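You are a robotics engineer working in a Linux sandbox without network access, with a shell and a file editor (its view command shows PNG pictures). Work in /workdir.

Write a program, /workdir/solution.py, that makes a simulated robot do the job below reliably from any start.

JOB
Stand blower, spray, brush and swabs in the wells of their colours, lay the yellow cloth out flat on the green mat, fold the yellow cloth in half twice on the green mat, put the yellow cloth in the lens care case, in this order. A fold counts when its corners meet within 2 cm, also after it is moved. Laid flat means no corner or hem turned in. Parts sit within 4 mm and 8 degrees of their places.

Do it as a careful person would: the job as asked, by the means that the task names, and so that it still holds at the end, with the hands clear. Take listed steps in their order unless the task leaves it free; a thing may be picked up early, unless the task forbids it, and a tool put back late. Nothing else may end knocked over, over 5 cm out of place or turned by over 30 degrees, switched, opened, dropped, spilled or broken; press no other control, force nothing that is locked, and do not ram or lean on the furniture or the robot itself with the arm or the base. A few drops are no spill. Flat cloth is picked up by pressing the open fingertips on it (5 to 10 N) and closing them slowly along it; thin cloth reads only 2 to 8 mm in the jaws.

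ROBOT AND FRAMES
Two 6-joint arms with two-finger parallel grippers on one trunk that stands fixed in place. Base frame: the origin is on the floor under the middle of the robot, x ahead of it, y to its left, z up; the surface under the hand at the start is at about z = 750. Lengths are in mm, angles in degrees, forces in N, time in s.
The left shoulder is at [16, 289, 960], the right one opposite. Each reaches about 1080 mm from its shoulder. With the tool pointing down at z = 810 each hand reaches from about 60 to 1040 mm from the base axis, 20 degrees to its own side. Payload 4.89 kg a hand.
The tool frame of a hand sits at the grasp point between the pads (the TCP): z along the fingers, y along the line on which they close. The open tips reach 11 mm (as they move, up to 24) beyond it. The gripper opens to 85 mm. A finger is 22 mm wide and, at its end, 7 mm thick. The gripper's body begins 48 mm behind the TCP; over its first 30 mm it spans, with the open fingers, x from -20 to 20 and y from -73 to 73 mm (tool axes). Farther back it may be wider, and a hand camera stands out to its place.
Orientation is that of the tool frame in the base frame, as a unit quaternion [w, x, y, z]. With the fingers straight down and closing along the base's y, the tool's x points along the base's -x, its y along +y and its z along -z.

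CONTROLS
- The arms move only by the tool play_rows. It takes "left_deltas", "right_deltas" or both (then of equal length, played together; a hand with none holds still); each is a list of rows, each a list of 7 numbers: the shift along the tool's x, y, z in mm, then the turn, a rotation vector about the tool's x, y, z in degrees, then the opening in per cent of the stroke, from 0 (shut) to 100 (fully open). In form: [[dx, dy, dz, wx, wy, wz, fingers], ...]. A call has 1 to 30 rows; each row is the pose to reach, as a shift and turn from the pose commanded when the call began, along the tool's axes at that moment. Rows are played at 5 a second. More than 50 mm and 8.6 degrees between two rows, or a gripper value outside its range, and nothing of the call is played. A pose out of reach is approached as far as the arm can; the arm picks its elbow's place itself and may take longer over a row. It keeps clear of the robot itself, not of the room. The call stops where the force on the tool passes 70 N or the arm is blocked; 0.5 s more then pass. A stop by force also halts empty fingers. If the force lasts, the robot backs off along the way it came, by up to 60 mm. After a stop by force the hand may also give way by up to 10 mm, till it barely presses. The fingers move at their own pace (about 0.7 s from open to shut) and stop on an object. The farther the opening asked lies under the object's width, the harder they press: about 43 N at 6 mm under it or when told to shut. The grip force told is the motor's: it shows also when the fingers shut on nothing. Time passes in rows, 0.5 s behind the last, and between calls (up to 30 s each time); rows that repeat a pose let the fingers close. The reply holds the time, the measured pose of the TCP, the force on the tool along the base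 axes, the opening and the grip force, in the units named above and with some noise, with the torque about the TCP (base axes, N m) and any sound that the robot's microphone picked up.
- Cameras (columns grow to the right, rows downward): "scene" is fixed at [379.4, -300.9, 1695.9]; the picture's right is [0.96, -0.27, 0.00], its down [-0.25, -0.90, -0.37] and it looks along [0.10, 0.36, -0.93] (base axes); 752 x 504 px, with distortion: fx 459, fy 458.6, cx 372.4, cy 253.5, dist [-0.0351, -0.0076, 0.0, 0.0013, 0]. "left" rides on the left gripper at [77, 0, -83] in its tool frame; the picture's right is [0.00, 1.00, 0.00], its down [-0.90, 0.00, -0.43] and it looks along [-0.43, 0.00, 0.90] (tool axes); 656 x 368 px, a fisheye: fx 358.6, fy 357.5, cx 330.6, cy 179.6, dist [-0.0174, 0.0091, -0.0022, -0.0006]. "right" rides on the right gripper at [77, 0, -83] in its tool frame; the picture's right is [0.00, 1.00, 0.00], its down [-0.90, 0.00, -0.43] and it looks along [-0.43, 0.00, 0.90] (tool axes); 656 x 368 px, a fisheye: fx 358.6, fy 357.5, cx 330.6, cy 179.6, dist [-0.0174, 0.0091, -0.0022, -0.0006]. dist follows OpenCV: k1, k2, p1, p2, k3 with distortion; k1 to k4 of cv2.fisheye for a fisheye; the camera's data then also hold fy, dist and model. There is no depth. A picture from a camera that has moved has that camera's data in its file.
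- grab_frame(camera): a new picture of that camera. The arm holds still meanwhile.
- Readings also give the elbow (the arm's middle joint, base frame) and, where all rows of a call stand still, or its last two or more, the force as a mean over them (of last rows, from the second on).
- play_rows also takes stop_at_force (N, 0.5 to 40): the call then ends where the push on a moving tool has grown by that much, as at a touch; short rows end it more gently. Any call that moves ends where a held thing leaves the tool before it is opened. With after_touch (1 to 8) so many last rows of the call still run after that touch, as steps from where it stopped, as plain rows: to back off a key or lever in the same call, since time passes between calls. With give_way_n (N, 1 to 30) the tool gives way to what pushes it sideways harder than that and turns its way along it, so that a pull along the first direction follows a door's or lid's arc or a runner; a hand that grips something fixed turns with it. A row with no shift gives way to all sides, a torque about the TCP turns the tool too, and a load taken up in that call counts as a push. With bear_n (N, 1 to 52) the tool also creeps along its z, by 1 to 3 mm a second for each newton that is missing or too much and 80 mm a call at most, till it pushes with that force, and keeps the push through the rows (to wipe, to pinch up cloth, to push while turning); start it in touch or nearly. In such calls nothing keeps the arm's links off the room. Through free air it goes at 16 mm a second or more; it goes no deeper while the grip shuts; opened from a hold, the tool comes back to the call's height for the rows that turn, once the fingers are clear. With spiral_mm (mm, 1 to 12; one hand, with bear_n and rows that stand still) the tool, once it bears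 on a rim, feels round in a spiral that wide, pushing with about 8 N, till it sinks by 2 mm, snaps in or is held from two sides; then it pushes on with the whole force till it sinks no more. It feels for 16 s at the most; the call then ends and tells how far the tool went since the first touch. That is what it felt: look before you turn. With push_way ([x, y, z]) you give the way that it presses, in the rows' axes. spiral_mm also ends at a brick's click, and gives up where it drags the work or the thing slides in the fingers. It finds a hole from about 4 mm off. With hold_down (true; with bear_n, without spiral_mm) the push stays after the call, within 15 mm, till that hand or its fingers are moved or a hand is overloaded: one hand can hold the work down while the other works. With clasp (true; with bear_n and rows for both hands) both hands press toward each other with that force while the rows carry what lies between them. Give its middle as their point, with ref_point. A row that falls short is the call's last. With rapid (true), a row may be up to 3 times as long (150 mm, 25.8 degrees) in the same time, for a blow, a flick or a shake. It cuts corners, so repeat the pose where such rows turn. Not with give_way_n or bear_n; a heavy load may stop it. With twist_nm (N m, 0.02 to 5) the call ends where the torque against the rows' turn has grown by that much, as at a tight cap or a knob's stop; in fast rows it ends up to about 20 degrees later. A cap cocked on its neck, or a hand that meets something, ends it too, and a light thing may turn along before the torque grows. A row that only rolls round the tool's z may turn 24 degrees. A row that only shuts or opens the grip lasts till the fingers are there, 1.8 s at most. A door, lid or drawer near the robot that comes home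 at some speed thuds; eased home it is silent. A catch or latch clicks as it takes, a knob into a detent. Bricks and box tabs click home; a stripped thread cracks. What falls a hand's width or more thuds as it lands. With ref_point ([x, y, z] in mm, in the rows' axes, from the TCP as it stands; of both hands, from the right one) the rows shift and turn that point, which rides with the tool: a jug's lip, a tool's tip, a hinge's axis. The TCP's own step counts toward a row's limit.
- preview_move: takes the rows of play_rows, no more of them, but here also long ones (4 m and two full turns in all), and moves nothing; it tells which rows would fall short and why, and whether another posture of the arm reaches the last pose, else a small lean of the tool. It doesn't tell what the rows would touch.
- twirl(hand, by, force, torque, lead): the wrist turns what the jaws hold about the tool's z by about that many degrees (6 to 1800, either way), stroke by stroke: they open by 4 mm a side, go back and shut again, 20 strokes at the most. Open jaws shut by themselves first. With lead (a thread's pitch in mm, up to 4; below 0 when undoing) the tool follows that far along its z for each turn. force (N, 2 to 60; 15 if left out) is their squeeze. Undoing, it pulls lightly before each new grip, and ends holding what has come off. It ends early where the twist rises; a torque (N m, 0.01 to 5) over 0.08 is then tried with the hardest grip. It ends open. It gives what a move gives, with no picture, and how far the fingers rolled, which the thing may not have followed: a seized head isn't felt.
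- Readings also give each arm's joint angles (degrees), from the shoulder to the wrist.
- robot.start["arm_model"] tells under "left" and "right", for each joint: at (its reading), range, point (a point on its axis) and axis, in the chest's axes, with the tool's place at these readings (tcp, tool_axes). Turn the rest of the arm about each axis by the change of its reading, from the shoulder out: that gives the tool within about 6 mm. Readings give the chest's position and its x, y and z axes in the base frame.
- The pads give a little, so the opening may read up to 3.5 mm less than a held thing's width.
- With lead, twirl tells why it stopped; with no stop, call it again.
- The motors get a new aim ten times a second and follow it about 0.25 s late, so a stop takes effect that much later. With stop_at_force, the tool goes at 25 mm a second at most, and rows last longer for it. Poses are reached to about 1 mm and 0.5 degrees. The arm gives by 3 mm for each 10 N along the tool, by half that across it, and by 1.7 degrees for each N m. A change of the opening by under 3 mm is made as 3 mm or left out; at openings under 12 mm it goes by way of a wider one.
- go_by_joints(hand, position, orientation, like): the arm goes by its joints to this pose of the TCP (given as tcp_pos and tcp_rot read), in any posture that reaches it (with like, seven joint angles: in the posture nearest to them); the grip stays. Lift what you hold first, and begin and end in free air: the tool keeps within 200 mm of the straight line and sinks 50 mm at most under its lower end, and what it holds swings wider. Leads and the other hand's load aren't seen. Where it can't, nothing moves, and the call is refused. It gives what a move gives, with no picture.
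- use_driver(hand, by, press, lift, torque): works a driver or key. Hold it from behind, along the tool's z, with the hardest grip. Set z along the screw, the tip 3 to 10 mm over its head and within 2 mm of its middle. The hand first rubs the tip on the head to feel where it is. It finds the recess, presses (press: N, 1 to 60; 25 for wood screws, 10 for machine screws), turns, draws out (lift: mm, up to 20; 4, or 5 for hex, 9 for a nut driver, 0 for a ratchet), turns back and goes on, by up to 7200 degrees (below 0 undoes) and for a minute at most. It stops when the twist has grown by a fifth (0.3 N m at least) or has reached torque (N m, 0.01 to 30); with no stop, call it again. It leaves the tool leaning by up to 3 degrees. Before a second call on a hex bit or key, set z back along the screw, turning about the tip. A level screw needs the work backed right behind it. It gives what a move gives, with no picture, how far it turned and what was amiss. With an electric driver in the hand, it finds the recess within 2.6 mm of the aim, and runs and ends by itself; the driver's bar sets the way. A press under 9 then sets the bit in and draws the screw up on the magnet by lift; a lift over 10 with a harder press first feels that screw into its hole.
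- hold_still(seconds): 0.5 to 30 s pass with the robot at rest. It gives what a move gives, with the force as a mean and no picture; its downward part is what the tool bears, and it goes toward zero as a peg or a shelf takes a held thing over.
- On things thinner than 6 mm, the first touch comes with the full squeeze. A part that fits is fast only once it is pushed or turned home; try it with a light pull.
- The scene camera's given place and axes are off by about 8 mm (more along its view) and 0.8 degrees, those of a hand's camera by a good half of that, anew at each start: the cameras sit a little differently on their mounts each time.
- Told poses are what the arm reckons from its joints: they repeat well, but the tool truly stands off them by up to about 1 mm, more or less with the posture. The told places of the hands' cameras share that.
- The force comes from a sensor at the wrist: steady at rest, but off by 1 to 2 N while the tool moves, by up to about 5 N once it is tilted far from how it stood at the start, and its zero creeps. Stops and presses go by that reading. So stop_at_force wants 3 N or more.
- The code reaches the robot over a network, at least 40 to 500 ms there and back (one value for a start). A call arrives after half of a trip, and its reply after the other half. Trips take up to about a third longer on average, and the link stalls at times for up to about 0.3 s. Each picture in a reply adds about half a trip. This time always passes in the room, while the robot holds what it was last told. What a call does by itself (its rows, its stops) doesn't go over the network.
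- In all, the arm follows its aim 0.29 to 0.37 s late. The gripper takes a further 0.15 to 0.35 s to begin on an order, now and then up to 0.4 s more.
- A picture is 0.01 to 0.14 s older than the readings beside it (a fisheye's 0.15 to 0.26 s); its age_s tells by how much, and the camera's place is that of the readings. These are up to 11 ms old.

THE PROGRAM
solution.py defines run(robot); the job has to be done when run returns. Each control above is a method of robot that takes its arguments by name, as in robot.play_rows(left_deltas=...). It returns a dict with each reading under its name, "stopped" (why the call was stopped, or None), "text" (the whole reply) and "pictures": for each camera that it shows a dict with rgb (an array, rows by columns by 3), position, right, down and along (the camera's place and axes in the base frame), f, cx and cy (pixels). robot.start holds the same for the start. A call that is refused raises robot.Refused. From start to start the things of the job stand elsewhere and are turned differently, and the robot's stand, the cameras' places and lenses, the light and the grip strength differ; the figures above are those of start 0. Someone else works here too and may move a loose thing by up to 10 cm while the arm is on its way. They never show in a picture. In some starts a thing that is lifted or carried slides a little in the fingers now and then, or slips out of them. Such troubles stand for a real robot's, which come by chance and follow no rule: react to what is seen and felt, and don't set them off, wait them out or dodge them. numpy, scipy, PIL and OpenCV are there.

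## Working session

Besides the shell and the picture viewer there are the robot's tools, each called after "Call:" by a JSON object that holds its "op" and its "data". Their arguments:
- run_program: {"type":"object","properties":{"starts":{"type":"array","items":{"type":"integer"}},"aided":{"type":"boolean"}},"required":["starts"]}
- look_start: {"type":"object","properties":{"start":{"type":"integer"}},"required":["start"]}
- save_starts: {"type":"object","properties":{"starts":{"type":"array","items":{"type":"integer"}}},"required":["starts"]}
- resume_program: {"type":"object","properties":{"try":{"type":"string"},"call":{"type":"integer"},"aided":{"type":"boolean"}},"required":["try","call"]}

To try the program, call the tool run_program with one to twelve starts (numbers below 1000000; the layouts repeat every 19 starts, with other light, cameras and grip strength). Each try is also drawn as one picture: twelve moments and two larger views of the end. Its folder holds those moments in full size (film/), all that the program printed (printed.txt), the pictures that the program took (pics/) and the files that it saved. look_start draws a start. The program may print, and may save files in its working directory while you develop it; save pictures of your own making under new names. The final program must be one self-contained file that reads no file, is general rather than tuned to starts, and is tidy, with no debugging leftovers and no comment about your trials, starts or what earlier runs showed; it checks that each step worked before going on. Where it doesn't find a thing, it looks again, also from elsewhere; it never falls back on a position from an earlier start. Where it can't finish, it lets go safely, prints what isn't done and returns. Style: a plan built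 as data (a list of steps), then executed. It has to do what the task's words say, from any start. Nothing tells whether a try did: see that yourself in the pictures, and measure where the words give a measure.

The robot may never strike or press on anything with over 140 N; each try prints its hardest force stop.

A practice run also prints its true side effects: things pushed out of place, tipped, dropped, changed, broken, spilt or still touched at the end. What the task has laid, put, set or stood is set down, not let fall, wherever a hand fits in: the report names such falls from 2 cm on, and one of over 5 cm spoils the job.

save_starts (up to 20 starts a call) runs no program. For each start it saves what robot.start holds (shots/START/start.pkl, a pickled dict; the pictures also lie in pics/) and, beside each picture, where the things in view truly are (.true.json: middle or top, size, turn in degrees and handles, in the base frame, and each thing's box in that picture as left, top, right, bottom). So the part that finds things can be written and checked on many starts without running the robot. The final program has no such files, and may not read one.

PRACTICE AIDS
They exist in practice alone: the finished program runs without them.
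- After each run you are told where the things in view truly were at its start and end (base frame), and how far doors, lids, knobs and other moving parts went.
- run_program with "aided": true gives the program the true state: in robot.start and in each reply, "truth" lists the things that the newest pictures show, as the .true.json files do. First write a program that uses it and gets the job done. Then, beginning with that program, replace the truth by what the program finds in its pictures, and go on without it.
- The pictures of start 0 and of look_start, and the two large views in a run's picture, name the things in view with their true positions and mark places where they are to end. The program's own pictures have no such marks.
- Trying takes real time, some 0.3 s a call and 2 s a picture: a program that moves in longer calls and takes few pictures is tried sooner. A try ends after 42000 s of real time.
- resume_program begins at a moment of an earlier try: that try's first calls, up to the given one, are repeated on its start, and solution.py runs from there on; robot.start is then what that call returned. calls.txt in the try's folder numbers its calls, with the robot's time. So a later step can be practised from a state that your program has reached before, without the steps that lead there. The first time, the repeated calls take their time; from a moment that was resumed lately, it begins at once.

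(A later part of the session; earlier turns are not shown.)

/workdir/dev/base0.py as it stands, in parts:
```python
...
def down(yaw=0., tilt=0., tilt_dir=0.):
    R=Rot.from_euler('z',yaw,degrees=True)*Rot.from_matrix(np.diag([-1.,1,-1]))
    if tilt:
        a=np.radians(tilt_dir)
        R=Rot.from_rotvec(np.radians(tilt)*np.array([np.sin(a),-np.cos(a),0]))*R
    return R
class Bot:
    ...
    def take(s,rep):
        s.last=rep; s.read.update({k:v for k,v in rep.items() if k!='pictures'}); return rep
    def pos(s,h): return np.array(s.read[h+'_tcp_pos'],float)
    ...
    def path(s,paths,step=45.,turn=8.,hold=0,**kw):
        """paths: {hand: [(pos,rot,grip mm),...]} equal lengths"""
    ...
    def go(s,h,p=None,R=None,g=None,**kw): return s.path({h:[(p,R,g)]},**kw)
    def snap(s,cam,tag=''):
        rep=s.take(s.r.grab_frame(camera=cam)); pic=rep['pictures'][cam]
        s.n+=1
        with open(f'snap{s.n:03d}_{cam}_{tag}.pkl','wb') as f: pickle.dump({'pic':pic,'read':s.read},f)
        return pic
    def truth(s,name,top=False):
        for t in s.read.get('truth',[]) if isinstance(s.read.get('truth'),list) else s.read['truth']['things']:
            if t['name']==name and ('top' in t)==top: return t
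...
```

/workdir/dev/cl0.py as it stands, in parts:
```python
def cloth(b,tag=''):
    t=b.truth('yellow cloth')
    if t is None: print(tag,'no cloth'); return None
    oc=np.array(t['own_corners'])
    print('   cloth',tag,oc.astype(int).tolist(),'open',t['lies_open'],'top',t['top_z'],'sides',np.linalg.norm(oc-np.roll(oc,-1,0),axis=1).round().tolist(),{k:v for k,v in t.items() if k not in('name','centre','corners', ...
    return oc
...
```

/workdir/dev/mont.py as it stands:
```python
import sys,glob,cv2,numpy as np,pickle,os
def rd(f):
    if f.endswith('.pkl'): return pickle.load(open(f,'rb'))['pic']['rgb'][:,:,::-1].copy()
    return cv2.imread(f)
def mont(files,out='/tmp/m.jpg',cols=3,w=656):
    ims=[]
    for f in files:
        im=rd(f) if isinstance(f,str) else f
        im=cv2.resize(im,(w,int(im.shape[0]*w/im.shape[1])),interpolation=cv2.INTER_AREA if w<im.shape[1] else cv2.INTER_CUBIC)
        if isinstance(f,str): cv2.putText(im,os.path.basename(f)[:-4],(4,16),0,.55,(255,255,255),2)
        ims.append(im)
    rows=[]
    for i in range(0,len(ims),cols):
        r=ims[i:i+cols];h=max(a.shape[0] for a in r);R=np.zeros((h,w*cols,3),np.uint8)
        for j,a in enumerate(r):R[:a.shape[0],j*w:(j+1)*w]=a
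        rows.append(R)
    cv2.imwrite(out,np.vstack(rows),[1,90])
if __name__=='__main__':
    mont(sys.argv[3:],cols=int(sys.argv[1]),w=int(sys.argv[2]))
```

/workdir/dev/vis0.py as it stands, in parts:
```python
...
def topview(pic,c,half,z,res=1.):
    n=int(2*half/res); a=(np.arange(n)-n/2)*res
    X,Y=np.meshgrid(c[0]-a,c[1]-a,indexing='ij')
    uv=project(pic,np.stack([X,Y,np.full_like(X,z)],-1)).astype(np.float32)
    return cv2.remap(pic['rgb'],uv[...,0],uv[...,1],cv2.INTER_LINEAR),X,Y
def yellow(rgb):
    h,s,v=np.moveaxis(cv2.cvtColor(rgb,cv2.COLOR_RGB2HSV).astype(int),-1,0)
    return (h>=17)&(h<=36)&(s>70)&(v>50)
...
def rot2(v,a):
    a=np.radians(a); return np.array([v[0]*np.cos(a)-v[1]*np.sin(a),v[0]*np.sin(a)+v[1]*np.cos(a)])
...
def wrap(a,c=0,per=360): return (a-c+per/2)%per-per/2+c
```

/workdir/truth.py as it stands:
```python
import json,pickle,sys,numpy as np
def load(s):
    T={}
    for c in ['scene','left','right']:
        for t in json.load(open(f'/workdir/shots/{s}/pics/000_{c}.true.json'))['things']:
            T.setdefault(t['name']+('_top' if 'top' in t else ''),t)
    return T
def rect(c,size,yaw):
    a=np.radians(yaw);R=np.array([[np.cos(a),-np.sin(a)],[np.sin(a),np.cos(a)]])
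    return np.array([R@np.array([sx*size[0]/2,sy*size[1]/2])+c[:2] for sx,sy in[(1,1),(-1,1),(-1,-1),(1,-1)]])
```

View /tmp/m.jpg

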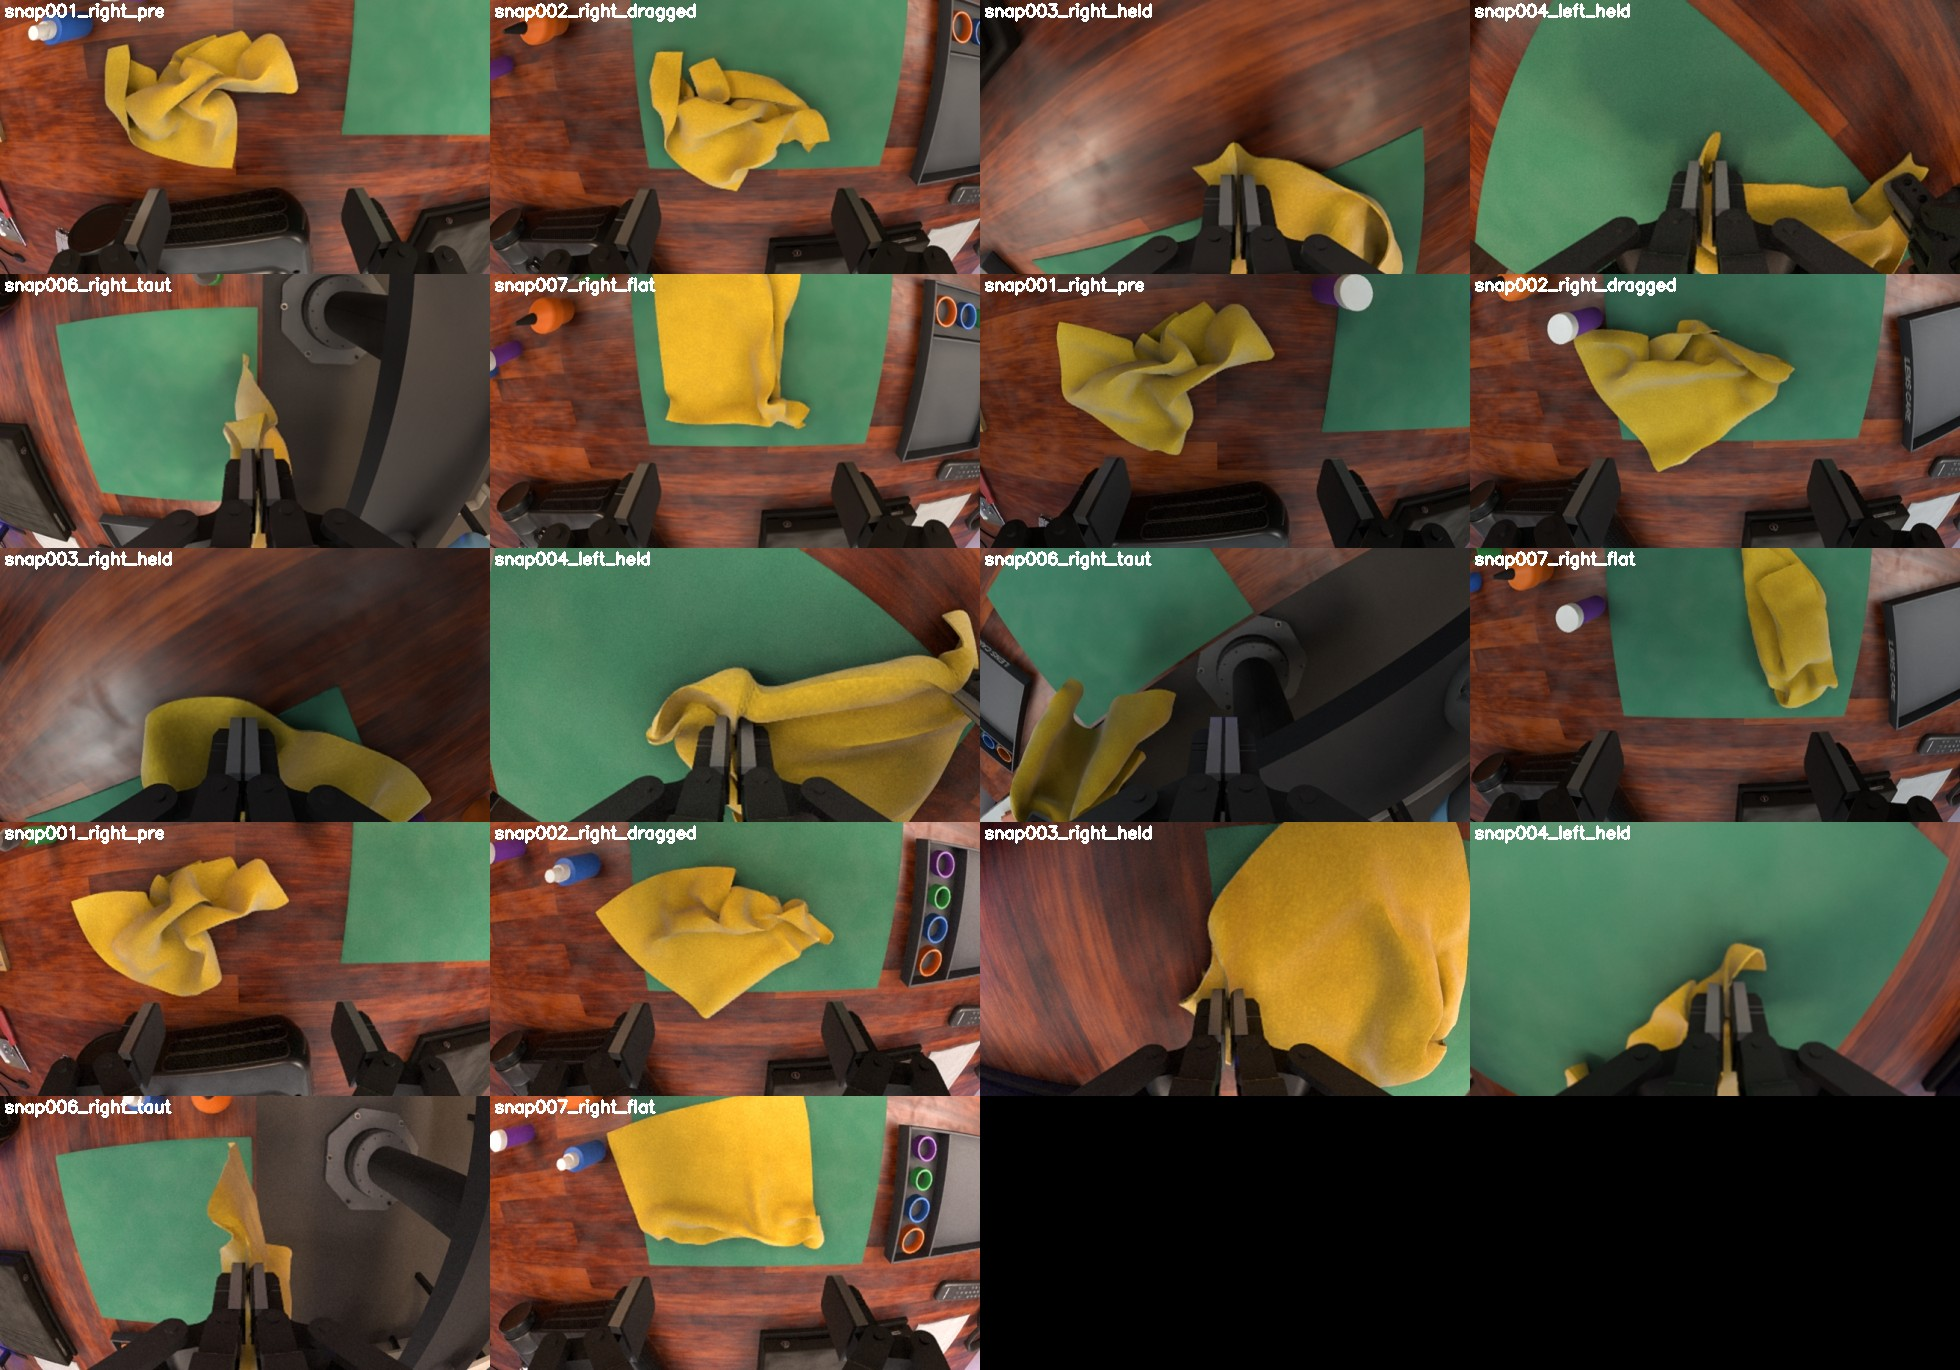

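```bash
cd /workdir/dev; cat base0.py vis0.py > lib0.py; cat > a1.py <<'E'
from lib0 import *
import sys; sys.path.append('..')
from truth import load
from mont import mont
import glob
ims=[]
for s in range(19):
    st=pickle.load(open(f'../shots/{s}/start.pkl','rb'));T=load(s);c=T['yellow cloth']
    im,X,Y=topview(st['pictures']['scene'],c['centre'],160,765.)
    a=yellow(im).sum(); print(s,a,c['lies_open'],round(np.sqrt(a/c['lies_open'])))
for f in sorted(glob.glob('../runs/00[34]*/snap*_right_[fl]*.pkl')):
    d=pickle.load(open(f,'rb'));c=[t for t in d['read']['truth'] if t['name']=='yellow cloth'][0]
    im,X,Y=topview(d['pic'],c['centre'],200,754.)
    a=yellow(im).sum(); print(f,a,c['lies_open'],round(np.sqrt(a/c['lies_open'])))
    im=im[:,:,::-1].copy()
    for i,p in enumerate(c['own_corners']): cv2.putText(im,str(i),(int(200-(p[1]-c['centre'][1]))-4,int(200-(p[0]-c['centre'][0]))+4),0,.5,(255,0,0),2)
    ims.append(im)
mont(ims,cols=5,w=400)
E
python3 a1.py
```

```text
0 14894 0.39 195
1 24018 0.4 245
2 18831 0.33 239
3 21439 0.36 244
4 20388 0.35 241
5 21575 0.38 238
6 21756 0.39 236
7 19908 0.35 238
8 21538 0.37 241
9 25491 0.43 243
10 22754 0.38 245
11 21708 0.37 242
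12 18349 0.34 232
13 19756 0.34 241
14 16998 0.32 230
15 22579 0.39 241
16 21750 0.38 239
17 26244 0.43 247
18 14509 0.29 224
../runs/003_start10/snap003_right_lift.pkl 14767 0.34 208
../runs/003_start10/snap008_right_laid.pkl 23313 0.39 244
../runs/004_start15/snap007_right_flat.pkl 18510 0.32 241
../runs/004_start16/snap007_right_flat.pkl 42242 0.73 241
../runs/004_start4/snap007_right_flat.pkl 30763 0.54 239
```

View /tmp/m.jpg

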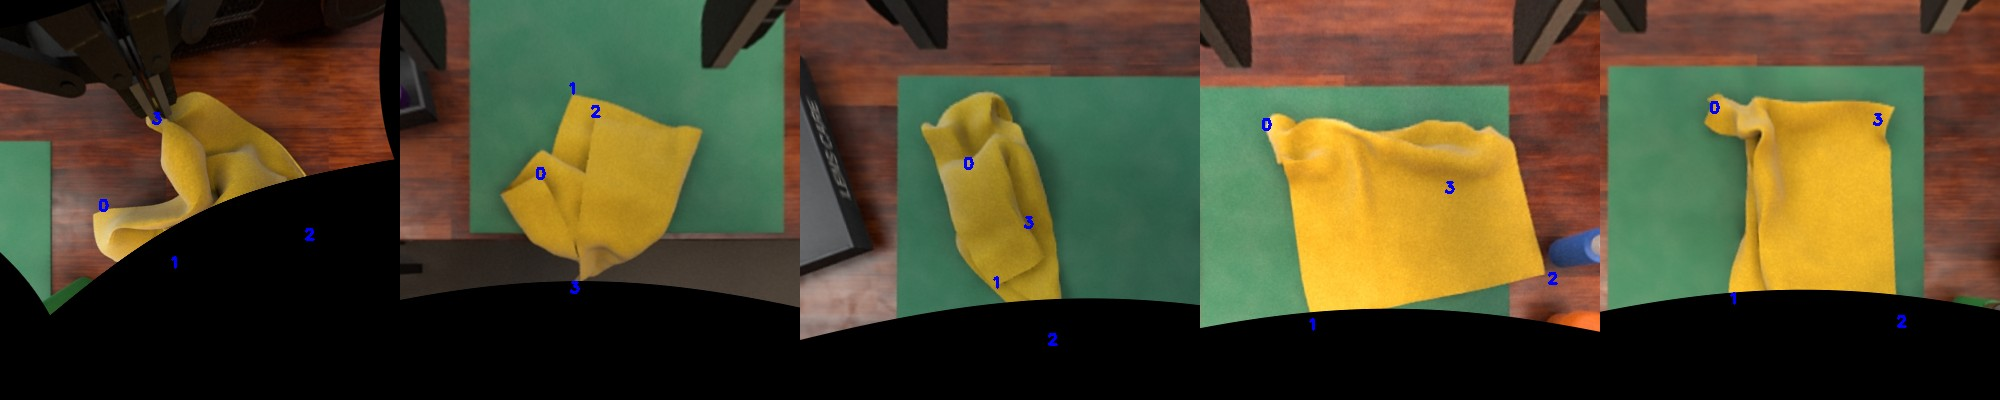

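```bash
cd /workdir/dev; cat > a2.py <<'E'
from lib0 import *
from scipy.optimize import least_squares
from mont import mont
import glob
D=[pickle.load(open(f,'rb')) for f in sorted(glob.glob('../runs/002_start0/snap00[456]*.pkl'))]
pics=[d['pic'] for d in D]
for d in D:
    p=d['pic'];w,x,y,z=d['read']['left_tcp_rot'];R=Rot.from_quat([x,y,z,w])
    print(R.inv().apply(p['position']-d['read']['left_tcp_pos']),R.inv().apply(p['along']))
def corr(pic,c):
    A=np.stack([pic['right'],pic['down'],pic['along']],1); B=A@Rot.from_rotvec(c[3:],degrees=True).as_matrix()
    return dict(pic,position=pic['position']+A@c[:3],right=B[:,0],down=B[:,1],along=B[:,2])
ims=[topview(p,(581,340),130,775.,.33)[0][:,:,::-1] for p in pics]
mont(ims,cols=3,w=660)
hsv=cv2.cvtColor(pics[1]['rgb'],cv2.COLOR_RGB2HSV)
print(hsv[132,170:265:2].T)
E
python3 a2.py
```

```text
[ 76.13258054  -1.63258054 -82.99026968] [-0.43181096  0.00221096  0.90187836]
[ 75.87274875   0.40365117 -82.63747977] [-0.43092981  0.00129095  0.90238185]
[ 77.04766606  -0.22780701 -83.31833687] [-0.42939502 -0.00134965  0.90313665]
[[  4   4   8  11  12  10  10   9   9   8   8   6   4   4   8   5   6   9
    8   8   9   8   8   7   9   9   9   8   8   8   8   8   9   8   9   7
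   10  13  13  11   8   5   6   6   6   6   6   8]
 [130 147 255 142 147 193 224 225 224 222 208 139  63  58  56  57  56  56
   56  54  55  58  57  56  55  56  56  54  54  54  55  58  53  55  54  75
  148 140 136 155 204 159 126  55  45  43  39  43]
 [ 43  40  47 228 255 239 197 169 140 117 103  68  57  62  68  76  87  96
  105 109 111 115 117 118 120 119 118 118 117 117 115 115 115 115 114 116
  160 253 255 216  95  90  85  88  85  88  91  95]]
```

View /tmp/m.jpg

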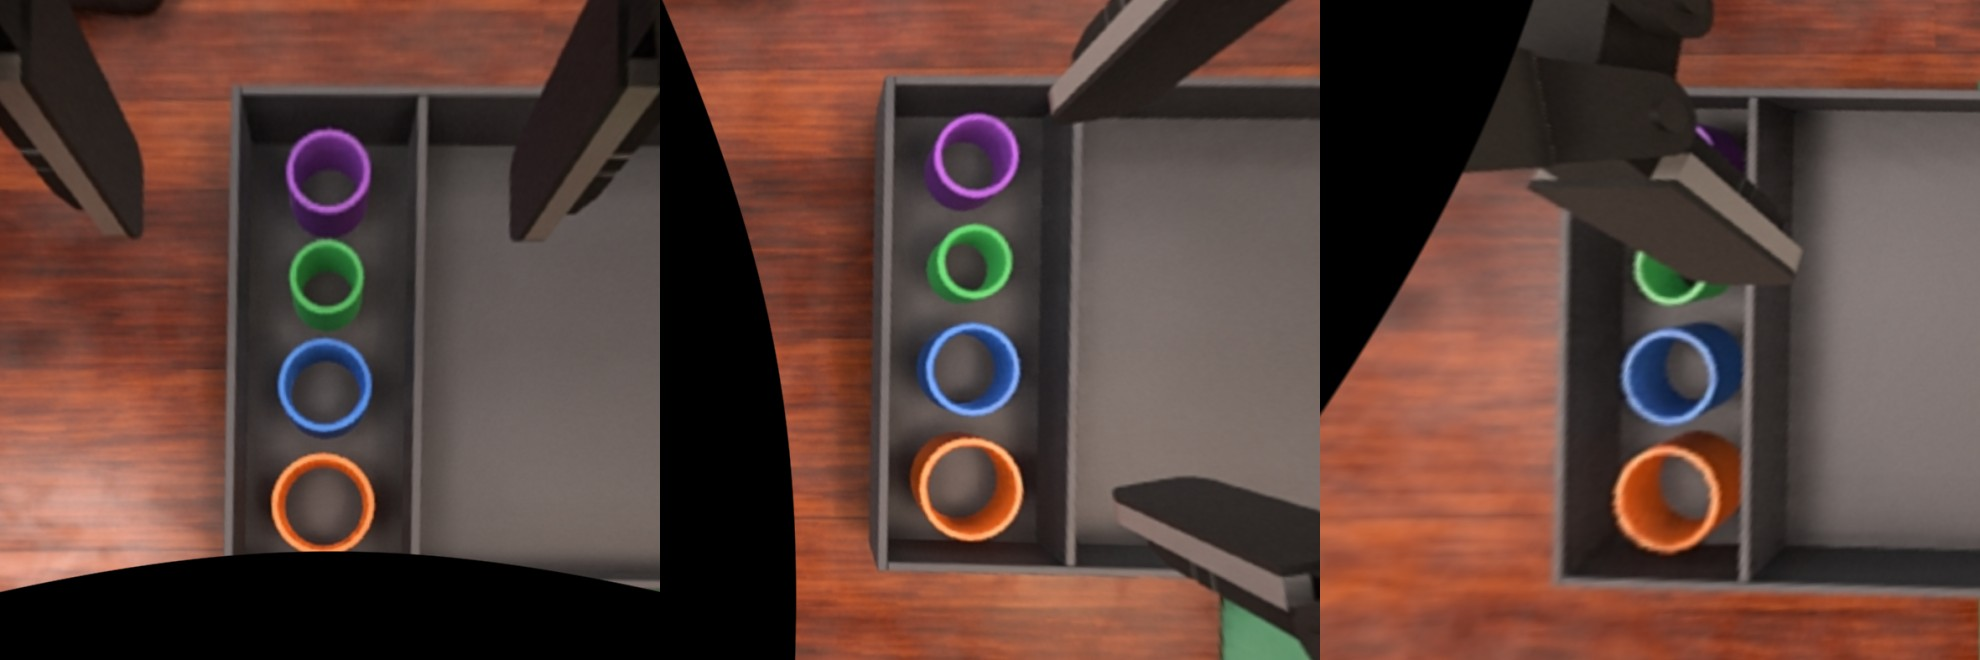

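```bash
cd /workdir/dev; cat > e4.py <<'E'
def run(robot):
    b=Bot(robot)
    M=np.array(b.truth('green mat',True)['top'][:2]); C=b.truth('lens care case'); cc=np.array(C['centre'][:2]); cy=C['yaw']
    def view(h,p,z,yaw,back=0):
        R=down(yaw); return (np.array([*p,z])+R.apply([-77+back,0,83]),R,85)
    b.path({'left':[((330,480,1050),down(0),85)],'right':[((330,-560,1050),down(0),85)]},hold=1)
    b.snap('scene','park')
    for k,(yaw,z,back) in enumerate([(0,1100,130),(80,1050,110),(-80,1000,90)]):
        b.path({'left':[view('left',M+[-40,230],z,-yaw,back)],'right':[view('right',M+[-40,-230],z,yaw,back)]},hold=2)
        b.snap('left',f'cal{k}'); b.snap('right',f'cal{k}')
    W=cc+rot2([0,100],cy)
    yaw=wrap(cy+90,-30,180)
    names=['orange air blower','blue spray bottle','green lens brush','purple swab tube']
    b.snap('scene','x')
    P=[np.array(b.truth(n)['centre'][:2]) if b.truth(n) else M+[-50,-300] for n in names]
    for k,(p,(yw,z)) in enumerate(zip(P,[(yaw,950),(yaw+60,970),(yaw-60,970),(yaw,1020)])):
        b.path({'left':[view('left',W,z,yw,70)],'right':[((*p,900),down([0,40,-40,80][k]),85)]},hold=2)
        b.snap('left',f'well{k}'); b.snap('right',f'item{k}')
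    if M[0]<600:
        b.go('left',(330,480,1050),down(0))
E
cat base0.py vis0.py e4.py > ../solution.py
```

```text
(no output)
```

Call:
{"op": "run_program", "data": {"starts": [1,3,4,9,13,14], "aided": true}}

```text
start 1: the program ran to its end; ended at 40 s after 25 calls; force stops 0; side effects: none; picture: runs/005_start1/film.png
truly, at the start (base frame, mm): lens care case middle [565.0, 178.0, 766.0], turned 69.0 degrees; orange air blower middle [445.0, -235.0, 799.0], turned 171.0 degrees; blue spray bottle middle [514.0, -248.0, 791.0], turned 105.0 degrees; green lens brush middle [437.0, -326.0, 794.0], turned -83.0 degrees; purple swab tube middle [509.0, -396.0, 787.0], turned -1.0 degrees; yellow cloth middle [639.0, -291.0, 763.0], its own corners [[627.0, -197.0, 751.0], [578.0, -267.0, 751.0], [566.0, -381.0, 751.0], [752.0, -284.0, 751.0]], 40% lying open; green mat top [544.0, 10.0, 752.0], turned -90.0 degrees; lens care case top [600.0, 164.0, 757.0], turned 69.0 degrees; lens cap middle [783.0, -433.0, 822.0], turned -78.0 degrees; focus ring middle [792.0, -431.0, 822.0], turned to 20.0 degrees (shut 0.0, open 120.0); tilt foot middle [826.0, -356.0, 857.0], turned -77.0 degrees; console power button middle [824.0, 57.0, 788.0], slid to -0.0 (shut 0.0, open 2.0); rubber foot middle [831.0, -222.0, 868.0], turned -78.0 degrees; red video plug middle [568.0, -703.0, 756.0], turned 0.0 degrees; red video plug middle [526.0, -703.0, 756.0], turned 0.0 degrees; projector middle [917.0, -320.0, 810.0], turned -78.0 degrees
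truly, at the end (base frame, mm): lens care case middle [565.0, 178.0, 766.0], turned 69.0 degrees; orange air blower middle [445.0, -235.0, 799.0], turned 171.0 degrees; blue spray bottle middle [514.0, -248.0, 791.0], turned 105.0 degrees; green lens brush middle [437.0, -326.0, 794.0], turned -83.0 degrees; purple swab tube middle [509.0, -396.0, 787.0], turned -1.0 degrees; yellow cloth middle [639.0, -291.0, 763.0], its own corners [[627.0, -197.0, 751.0], [578.0, -267.0, 751.0], [566.0, -381.0, 751.0], [752.0, -284.0, 751.0]], 40% lying open; green mat top [544.0, 10.0, 752.0], turned -90.0 degrees; lens care case top [600.0, 164.0, 757.0], turned 69.0 degrees; lens cap middle [783.0, -433.0, 822.0], turned -78.0 degrees; focus ring middle [792.0, -431.0, 822.0], turned to 20.0 degrees (shut 0.0, open 120.0); tilt foot middle [826.0, -356.0, 857.0], turned -77.0 degrees; red video plug middle [526.0, -703.0, 756.0], turned 0.0 degrees; white power plug middle [483.0, -703.0, 755.0], turned 0.0 degrees; red video plug middle [568.0, -703.0, 756.0], turned 0.0 degrees; white power plug middle [441.0, -703.0, 755.0], turned 0.0 degrees; rubber foot middle [831.0, -222.0, 868.0], turned -78.0 degrees
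truly, parts that move: focus ring turns from 0 (shut) to 120 (open) degrees: 20 at the start, 20 to 20 on the way, 20 at the end; console power button slides from 0 (shut) to 2 (open) mm: -0 at the start, -0 to -0 on the way, -0 at the end

start 3: the program ran to its end; ended at 31 s after 24 calls; force stops 0; side effects: none; picture: runs/005_start3/film.png
truly, at the start (base frame, mm): lens care case middle [794.0, 278.0, 765.0], turned 92.0 degrees; orange air blower middle [616.0, -124.0, 799.0], turned -109.0 degrees; blue spray bottle middle [660.0, -202.0, 791.0], turned -82.0 degrees; green lens brush middle [684.0, -360.0, 794.0], turned -44.0 degrees; purple swab tube middle [646.0, -422.0, 787.0], turned -69.0 degrees; yellow cloth middle [736.0, -294.0, 764.0], its own corners [[749.0, -208.0, 751.0], [680.0, -265.0, 751.0], [675.0, -355.0, 811.0], [849.0, -325.0, 752.0]], 36% lying open; green mat top [694.0, 60.0, 752.0], turned -90.0 degrees; lens care case top [831.0, 280.0, 756.0], turned 92.0 degrees; lens cap middle [933.0, -383.0, 822.0], turned -78.0 degrees; focus ring middle [942.0, -381.0, 822.0], turned to 20.0 degrees (shut 0.0, open 120.0); tilt foot middle [976.0, -306.0, 857.0], turned -78.0 degrees; rubber foot middle [981.0, -172.0, 868.0], turned -78.0 degrees
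truly, at the end (base frame, mm): lens care case middle [794.0, 278.0, 765.0], turned 92.0 degrees; orange air blower middle [616.0, -124.0, 799.0], turned -109.0 degrees; blue spray bottle middle [660.0, -202.0, 791.0], turned -82.0 degrees; green lens brush middle [684.0, -360.0, 794.0], turned -44.0 degrees; purple swab tube middle [646.0, -422.0, 787.0], turned -69.0 degrees; yellow cloth middle [736.0, -294.0, 764.0], its own corners [[749.0, -208.0, 751.0], [680.0, -265.0, 751.0], [675.0, -355.0, 811.0], [849.0, -325.0, 752.0]], 36% lying open; green mat top [694.0, 60.0, 752.0], turned -90.0 degrees; lens care case top [831.0, 280.0, 756.0], turned 92.0 degrees; white power plug middle [633.0, -653.0, 755.0], turned 0.0 degrees; red video plug middle [676.0, -653.0, 756.0], turned 0.0 degrees; white power plug middle [591.0, -653.0, 755.0], turned 0.0 degrees; red video plug middle [718.0, -653.0, 756.0], turned 0.0 degrees; lens cap middle [933.0, -383.0, 822.0], turned -78.0 degrees; focus ring middle [942.0, -381.0, 822.0], turned to 20.0 degrees (shut 0.0, open 120.0); tilt foot middle [976.0, -306.0, 857.0], turned -78.0 degrees; remote control middle [920.0, 500.0, 759.0], turned -6.0 degrees
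truly, parts that move: focus ring turns from 0 (shut) to 120 (open) degrees: 20 at the start, 20 to 20 on the way, 20 at the end; console power button slides from 0 (shut) to 2 (open) mm: -0 at the start, -0 to -0 on the way, -0 at the end

start 4: the program ran to its end; ended at 37 s after 25 calls; force stops 0; side effects: none; picture: runs/005_start4/film.png
truly, at the start (base frame, mm): lens care case middle [523.0, 428.0, 764.0], turned 93.0 degrees; orange air blower middle [439.0, -151.0, 799.0], turned -53.0 degrees; blue spray bottle middle [507.0, -338.0, 791.0], turned -77.0 degrees; green lens brush middle [398.0, -89.0, 794.0], turned 117.0 degrees; purple swab tube middle [481.0, -261.0, 787.0], turned 85.0 degrees; yellow cloth middle [589.0, -212.0, 765.0], its own corners [[587.0, -122.0, 751.0], [534.0, -188.0, 751.0], [537.0, -277.0, 759.0], [685.0, -175.0, 753.0]], 35% lying open; green mat top [494.0, 110.0, 752.0], turned -90.0 degrees; lens care case top [560.0, 430.0, 755.0], turned 93.0 degrees; tilt foot middle [776.0, -256.0, 857.0], turned -78.0 degrees; rubber foot middle [781.0, -122.0, 868.0], turned -78.0 degrees; lens cap middle [733.0, -333.0, 822.0], turned -78.0 degrees; focus ring middle [742.0, -331.0, 822.0], turned to 20.0 degrees (shut 0.0, open 120.0); rubber foot middle [830.0, -345.0, 868.0], turned -78.0 degrees; projector middle [867.0, -220.0, 810.0], turned -78.0 degrees; console power button middle [774.0, 157.0, 788.0], slid to -0.0 (shut 0.0, open 2.0); dust filter middle [865.0, -75.0, 817.0], turned -78.0 degrees
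truly, at the end (base frame, mm): lens care case middle [523.0, 428.0, 764.0], turned 93.0 degrees; orange air blower middle [439.0, -151.0, 799.0], turned -53.0 degrees; blue spray bottle middle [507.0, -338.0, 791.0], turned -77.0 degrees; green lens brush middle [398.0, -89.0, 794.0], turned 117.0 degrees; purple swab tube middle [481.0, -261.0, 787.0], turned 85.0 degrees; yellow cloth middle [589.0, -212.0, 765.0], its own corners [[587.0, -122.0, 751.0], [534.0, -188.0, 751.0], [537.0, -277.0, 759.0], [685.0, -175.0, 753.0]], 35% lying open; green mat top [494.0, 110.0, 752.0], turned -90.0 degrees; lens care case top [560.0, 430.0, 755.0], turned 93.0 degrees; lens cap middle [733.0, -333.0, 822.0], turned -78.0 degrees; focus ring middle [742.0, -331.0, 822.0], turned to 20.0 degrees (shut 0.0, open 120.0); tilt foot middle [776.0, -256.0, 857.0], turned -78.0 degrees; rubber foot middle [781.0, -122.0, 868.0], turned -78.0 degrees; rubber foot middle [830.0, -345.0, 868.0], turned -78.0 degrees; red video plug middle [476.0, -603.0, 756.0], turned 0.0 degrees; red video plug middle [518.0, -603.0, 756.0], turned 0.0 degrees; white power plug middle [433.0, -603.0, 755.0], turned 0.0 degrees
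truly, parts that move: focus ring turns from 0 (shut) to 120 (open) degrees: 20 at the start, 20 to 20 on the way, 20 at the end; console power button slides from 0 (shut) to 2 (open) mm: -0 at the start, -0 to -0 on the way, -0 at the end; hub power knob turns from 0 (shut) to 90 (open) degrees: 0 at the start, 0 to 0 on the way, 0 at the end

start 9: the program ran to its end; ended at 31 s after 24 calls; force stops 0; side effects: none; picture: runs/005_start9/film.png
truly, at the start (base frame, mm): lens care case middle [654.0, 271.0, 766.0], turned -32.0 degrees; orange air blower middle [741.0, -389.0, 799.0], turned -37.0 degrees; blue spray bottle middle [555.0, -219.0, 791.0], turned 171.0 degrees; green lens brush middle [639.0, -288.0, 794.0], turned -128.0 degrees; purple swab tube middle [632.0, -375.0, 787.0], turned -41.0 degrees; yellow cloth middle [724.0, -219.0, 764.0], its own corners [[700.0, -135.0, 751.0], [674.0, -226.0, 751.0], [705.0, -349.0, 751.0], [828.0, -178.0, 752.0]], 43% lying open; green mat top [644.0, 60.0, 752.0], turned -90.0 degrees; lens care case top [634.0, 239.0, 757.0], turned -32.0 degrees; lens cap middle [883.0, -383.0, 822.0], turned -78.0 degrees; white power plug middle [541.0, -653.0, 755.0], turned 0.0 degrees; focus ring middle [892.0, -381.0, 822.0], turned to 20.0 degrees (shut 0.0, open 120.0); white power plug middle [583.0, -653.0, 755.0], turned 0.0 degrees
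truly, at the end (base frame, mm): lens care case middle [654.0, 271.0, 766.0], turned -32.0 degrees; orange air blower middle [741.0, -389.0, 799.0], turned -37.0 degrees; blue spray bottle middle [555.0, -219.0, 791.0], turned 171.0 degrees; green lens brush middle [639.0, -288.0, 794.0], turned -128.0 degrees; purple swab tube middle [632.0, -375.0, 787.0], turned -41.0 degrees; yellow cloth middle [724.0, -219.0, 764.0], its own corners [[700.0, -135.0, 751.0], [674.0, -226.0, 751.0], [705.0, -349.0, 751.0], [828.0, -178.0, 752.0]], 43% lying open; green mat top [644.0, 60.0, 752.0], turned -90.0 degrees; lens care case top [634.0, 239.0, 757.0], turned -32.0 degrees; lens cap middle [883.0, -383.0, 822.0], turned -78.0 degrees; focus ring middle [892.0, -381.0, 822.0], turned to 20.0 degrees (shut 0.0, open 120.0); remote control middle [870.0, 500.0, 759.0], turned -6.0 degrees; tilt foot middle [926.0, -306.0, 857.0], turned -77.0 degrees; red video plug middle [626.0, -653.0, 756.0], turned 0.0 degrees; red video plug middle [668.0, -653.0, 756.0], turned 0.0 degrees; white power plug middle [583.0, -653.0, 755.0], turned 0.0 degrees; white power plug middle [541.0, -653.0, 755.0], turned 0.0 degrees
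truly, parts that move: focus ring turns from 0 (shut) to 120 (open) degrees: 20 at the start, 20 to 20 on the way, 20 at the end; console power button slides from 0 (shut) to 2 (open) mm: -0 at the start, -0 to -0 on the way, -0 at the end

start 13: the program ran to its end; ended at 39 s after 24 calls; force stops 0; side effects: none; picture: runs/005_start13/film.png
truly, at the start (base frame, mm): lens care case middle [686.0, 236.0, 766.0], turned 17.0 degrees; orange air blower middle [633.0, -134.0, 799.0], turned -4.0 degrees; blue spray bottle middle [664.0, -414.0, 791.0], turned -11.0 degrees; green lens brush middle [640.0, -336.0, 794.0], turned 91.0 degrees; purple swab tube middle [512.0, -217.0, 787.0], turned 13.0 degrees; yellow cloth middle [704.0, -283.0, 767.0], its own corners [[706.0, -197.0, 751.0], [660.0, -270.0, 751.0], [655.0, -398.0, 754.0], [789.0, -246.0, 752.0]], 34% lying open; green mat top [644.0, 60.0, 752.0], turned -90.0 degrees; lens care case top [697.0, 200.0, 757.0], turned 17.0 degrees
truly, at the end (base frame, mm): lens care case middle [686.0, 236.0, 766.0], turned 17.0 degrees; orange air blower middle [633.0, -134.0, 799.0], turned -4.0 degrees; blue spray bottle middle [664.0, -414.0, 791.0], turned -11.0 degrees; green lens brush middle [640.0, -336.0, 794.0], turned 91.0 degrees; purple swab tube middle [512.0, -217.0, 787.0], turned 13.0 degrees; yellow cloth middle [704.0, -283.0, 767.0], its own corners [[706.0, -197.0, 751.0], [660.0, -270.0, 751.0], [655.0, -398.0, 754.0], [789.0, -246.0, 752.0]], 34% lying open; green mat top [644.0, 60.0, 752.0], turned -90.0 degrees; lens care case top [697.0, 200.0, 757.0], turned 17.0 degrees; remote control middle [870.0, 500.0, 759.0], turned -6.0 degrees; console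 power button middle [924.0, 107.0, 788.0], slid to -0.0 (shut 0.0, open 2.0); lens cap middle [883.0, -383.0, 822.0], turned -78.0 degrees; focus ring middle [892.0, -381.0, 822.0], turned to 20.0 degrees (shut 0.0, open 120.0); games console middle [1058.0, 215.0, 777.0], turned -90.0 degrees
truly, parts that move: focus ring turns from 0 (shut) to 120 (open) degrees: 20 at the start, 20 to 20 on the way, 20 at the end; console power button slides from 0 (shut) to 2 (open) mm: -0 at the start, -0 to -0 on the way, -0 at the end

start 14: the program ran to its end; ended at 33 s after 25 calls; force stops 0; side effects: none; picture: runs/005_start14/film.png
truly, at the start (base frame, mm): lens care case middle [593.0, 179.0, 766.0], turned 41.0 degrees; orange air blower middle [369.0, -424.0, 799.0], turned -86.0 degrees; blue spray bottle middle [392.0, -312.0, 791.0], turned 153.0 degrees; green lens brush middle [392.0, -261.0, 794.0], turned -102.0 degrees; purple swab tube middle [485.0, -331.0, 787.0], turned 89.0 degrees; yellow cloth middle [565.0, -315.0, 765.0], its own corners [[552.0, -213.0, 751.0], [506.0, -296.0, 751.0], [501.0, -393.0, 788.0], [642.0, -314.0, 751.0]], 32% lying open; green mat top [494.0, 10.0, 752.0], turned -90.0 degrees; lens care case top [618.0, 151.0, 757.0], turned 41.0 degrees; lens cap middle [733.0, -433.0, 822.0], turned -78.0 degrees; focus ring middle [742.0, -431.0, 822.0], turned to 20.0 degrees (shut 0.0, open 120.0); tilt foot middle [776.0, -356.0, 857.0], turned -78.0 degrees; rubber foot middle [830.0, -445.0, 868.0], turned -78.0 degrees; rubber foot middle [781.0, -222.0, 868.0], turned -78.0 degrees; console power button middle [774.0, 57.0, 788.0], slid to -0.0 (shut 0.0, open 2.0); projector middle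 [867.0, -320.0, 810.0], turned -78.0 degrees; rubber foot middle [985.0, -411.0, 868.0], turned -78.0 degrees
truly, at the end (base frame, mm): lens care case middle [593.0, 179.0, 766.0], turned 41.0 degrees; orange air blower middle [369.0, -424.0, 799.0], turned -86.0 degrees; blue spray bottle middle [392.0, -312.0, 791.0], turned 153.0 degrees; green lens brush middle [392.0, -261.0, 794.0], turned -102.0 degrees; purple swab tube middle [485.0, -331.0, 787.0], turned 89.0 degrees; yellow cloth middle [565.0, -315.0, 765.0], its own corners [[552.0, -213.0, 751.0], [506.0, -296.0, 751.0], [501.0, -393.0, 788.0], [642.0, -314.0, 751.0]], 32% lying open; green mat top [494.0, 10.0, 752.0], turned -90.0 degrees; lens care case top [618.0, 151.0, 757.0], turned 41.0 degrees; lens cap middle [733.0, -433.0, 822.0], turned -78.0 degrees; focus ring middle [742.0, -431.0, 822.0], turned to 20.0 degrees (shut 0.0, open 120.0); tilt foot middle [776.0, -356.0, 857.0], turned -78.0 degrees; rubber foot middle [781.0, -222.0, 868.0], turned -78.0 degrees; rubber foot middle [830.0, -445.0, 868.0], turned -78.0 degrees; projector middle [867.0, -320.0, 810.0], turned -78.0 degrees; red video plug middle [476.0, -703.0, 756.0], turned 0.0 degrees; red video plug middle [518.0, -703.0, 756.0], turned 0.0 degrees
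truly, parts that move: focus ring turns from 0 (shut) to 120 (open) degrees: 20 at the start, 20 to 20 on the way, 20 at the end; console power button slides from 0 (shut) to 2 (open) mm: -0 at the start, -0 to -0 on the way, -0 at the end
```

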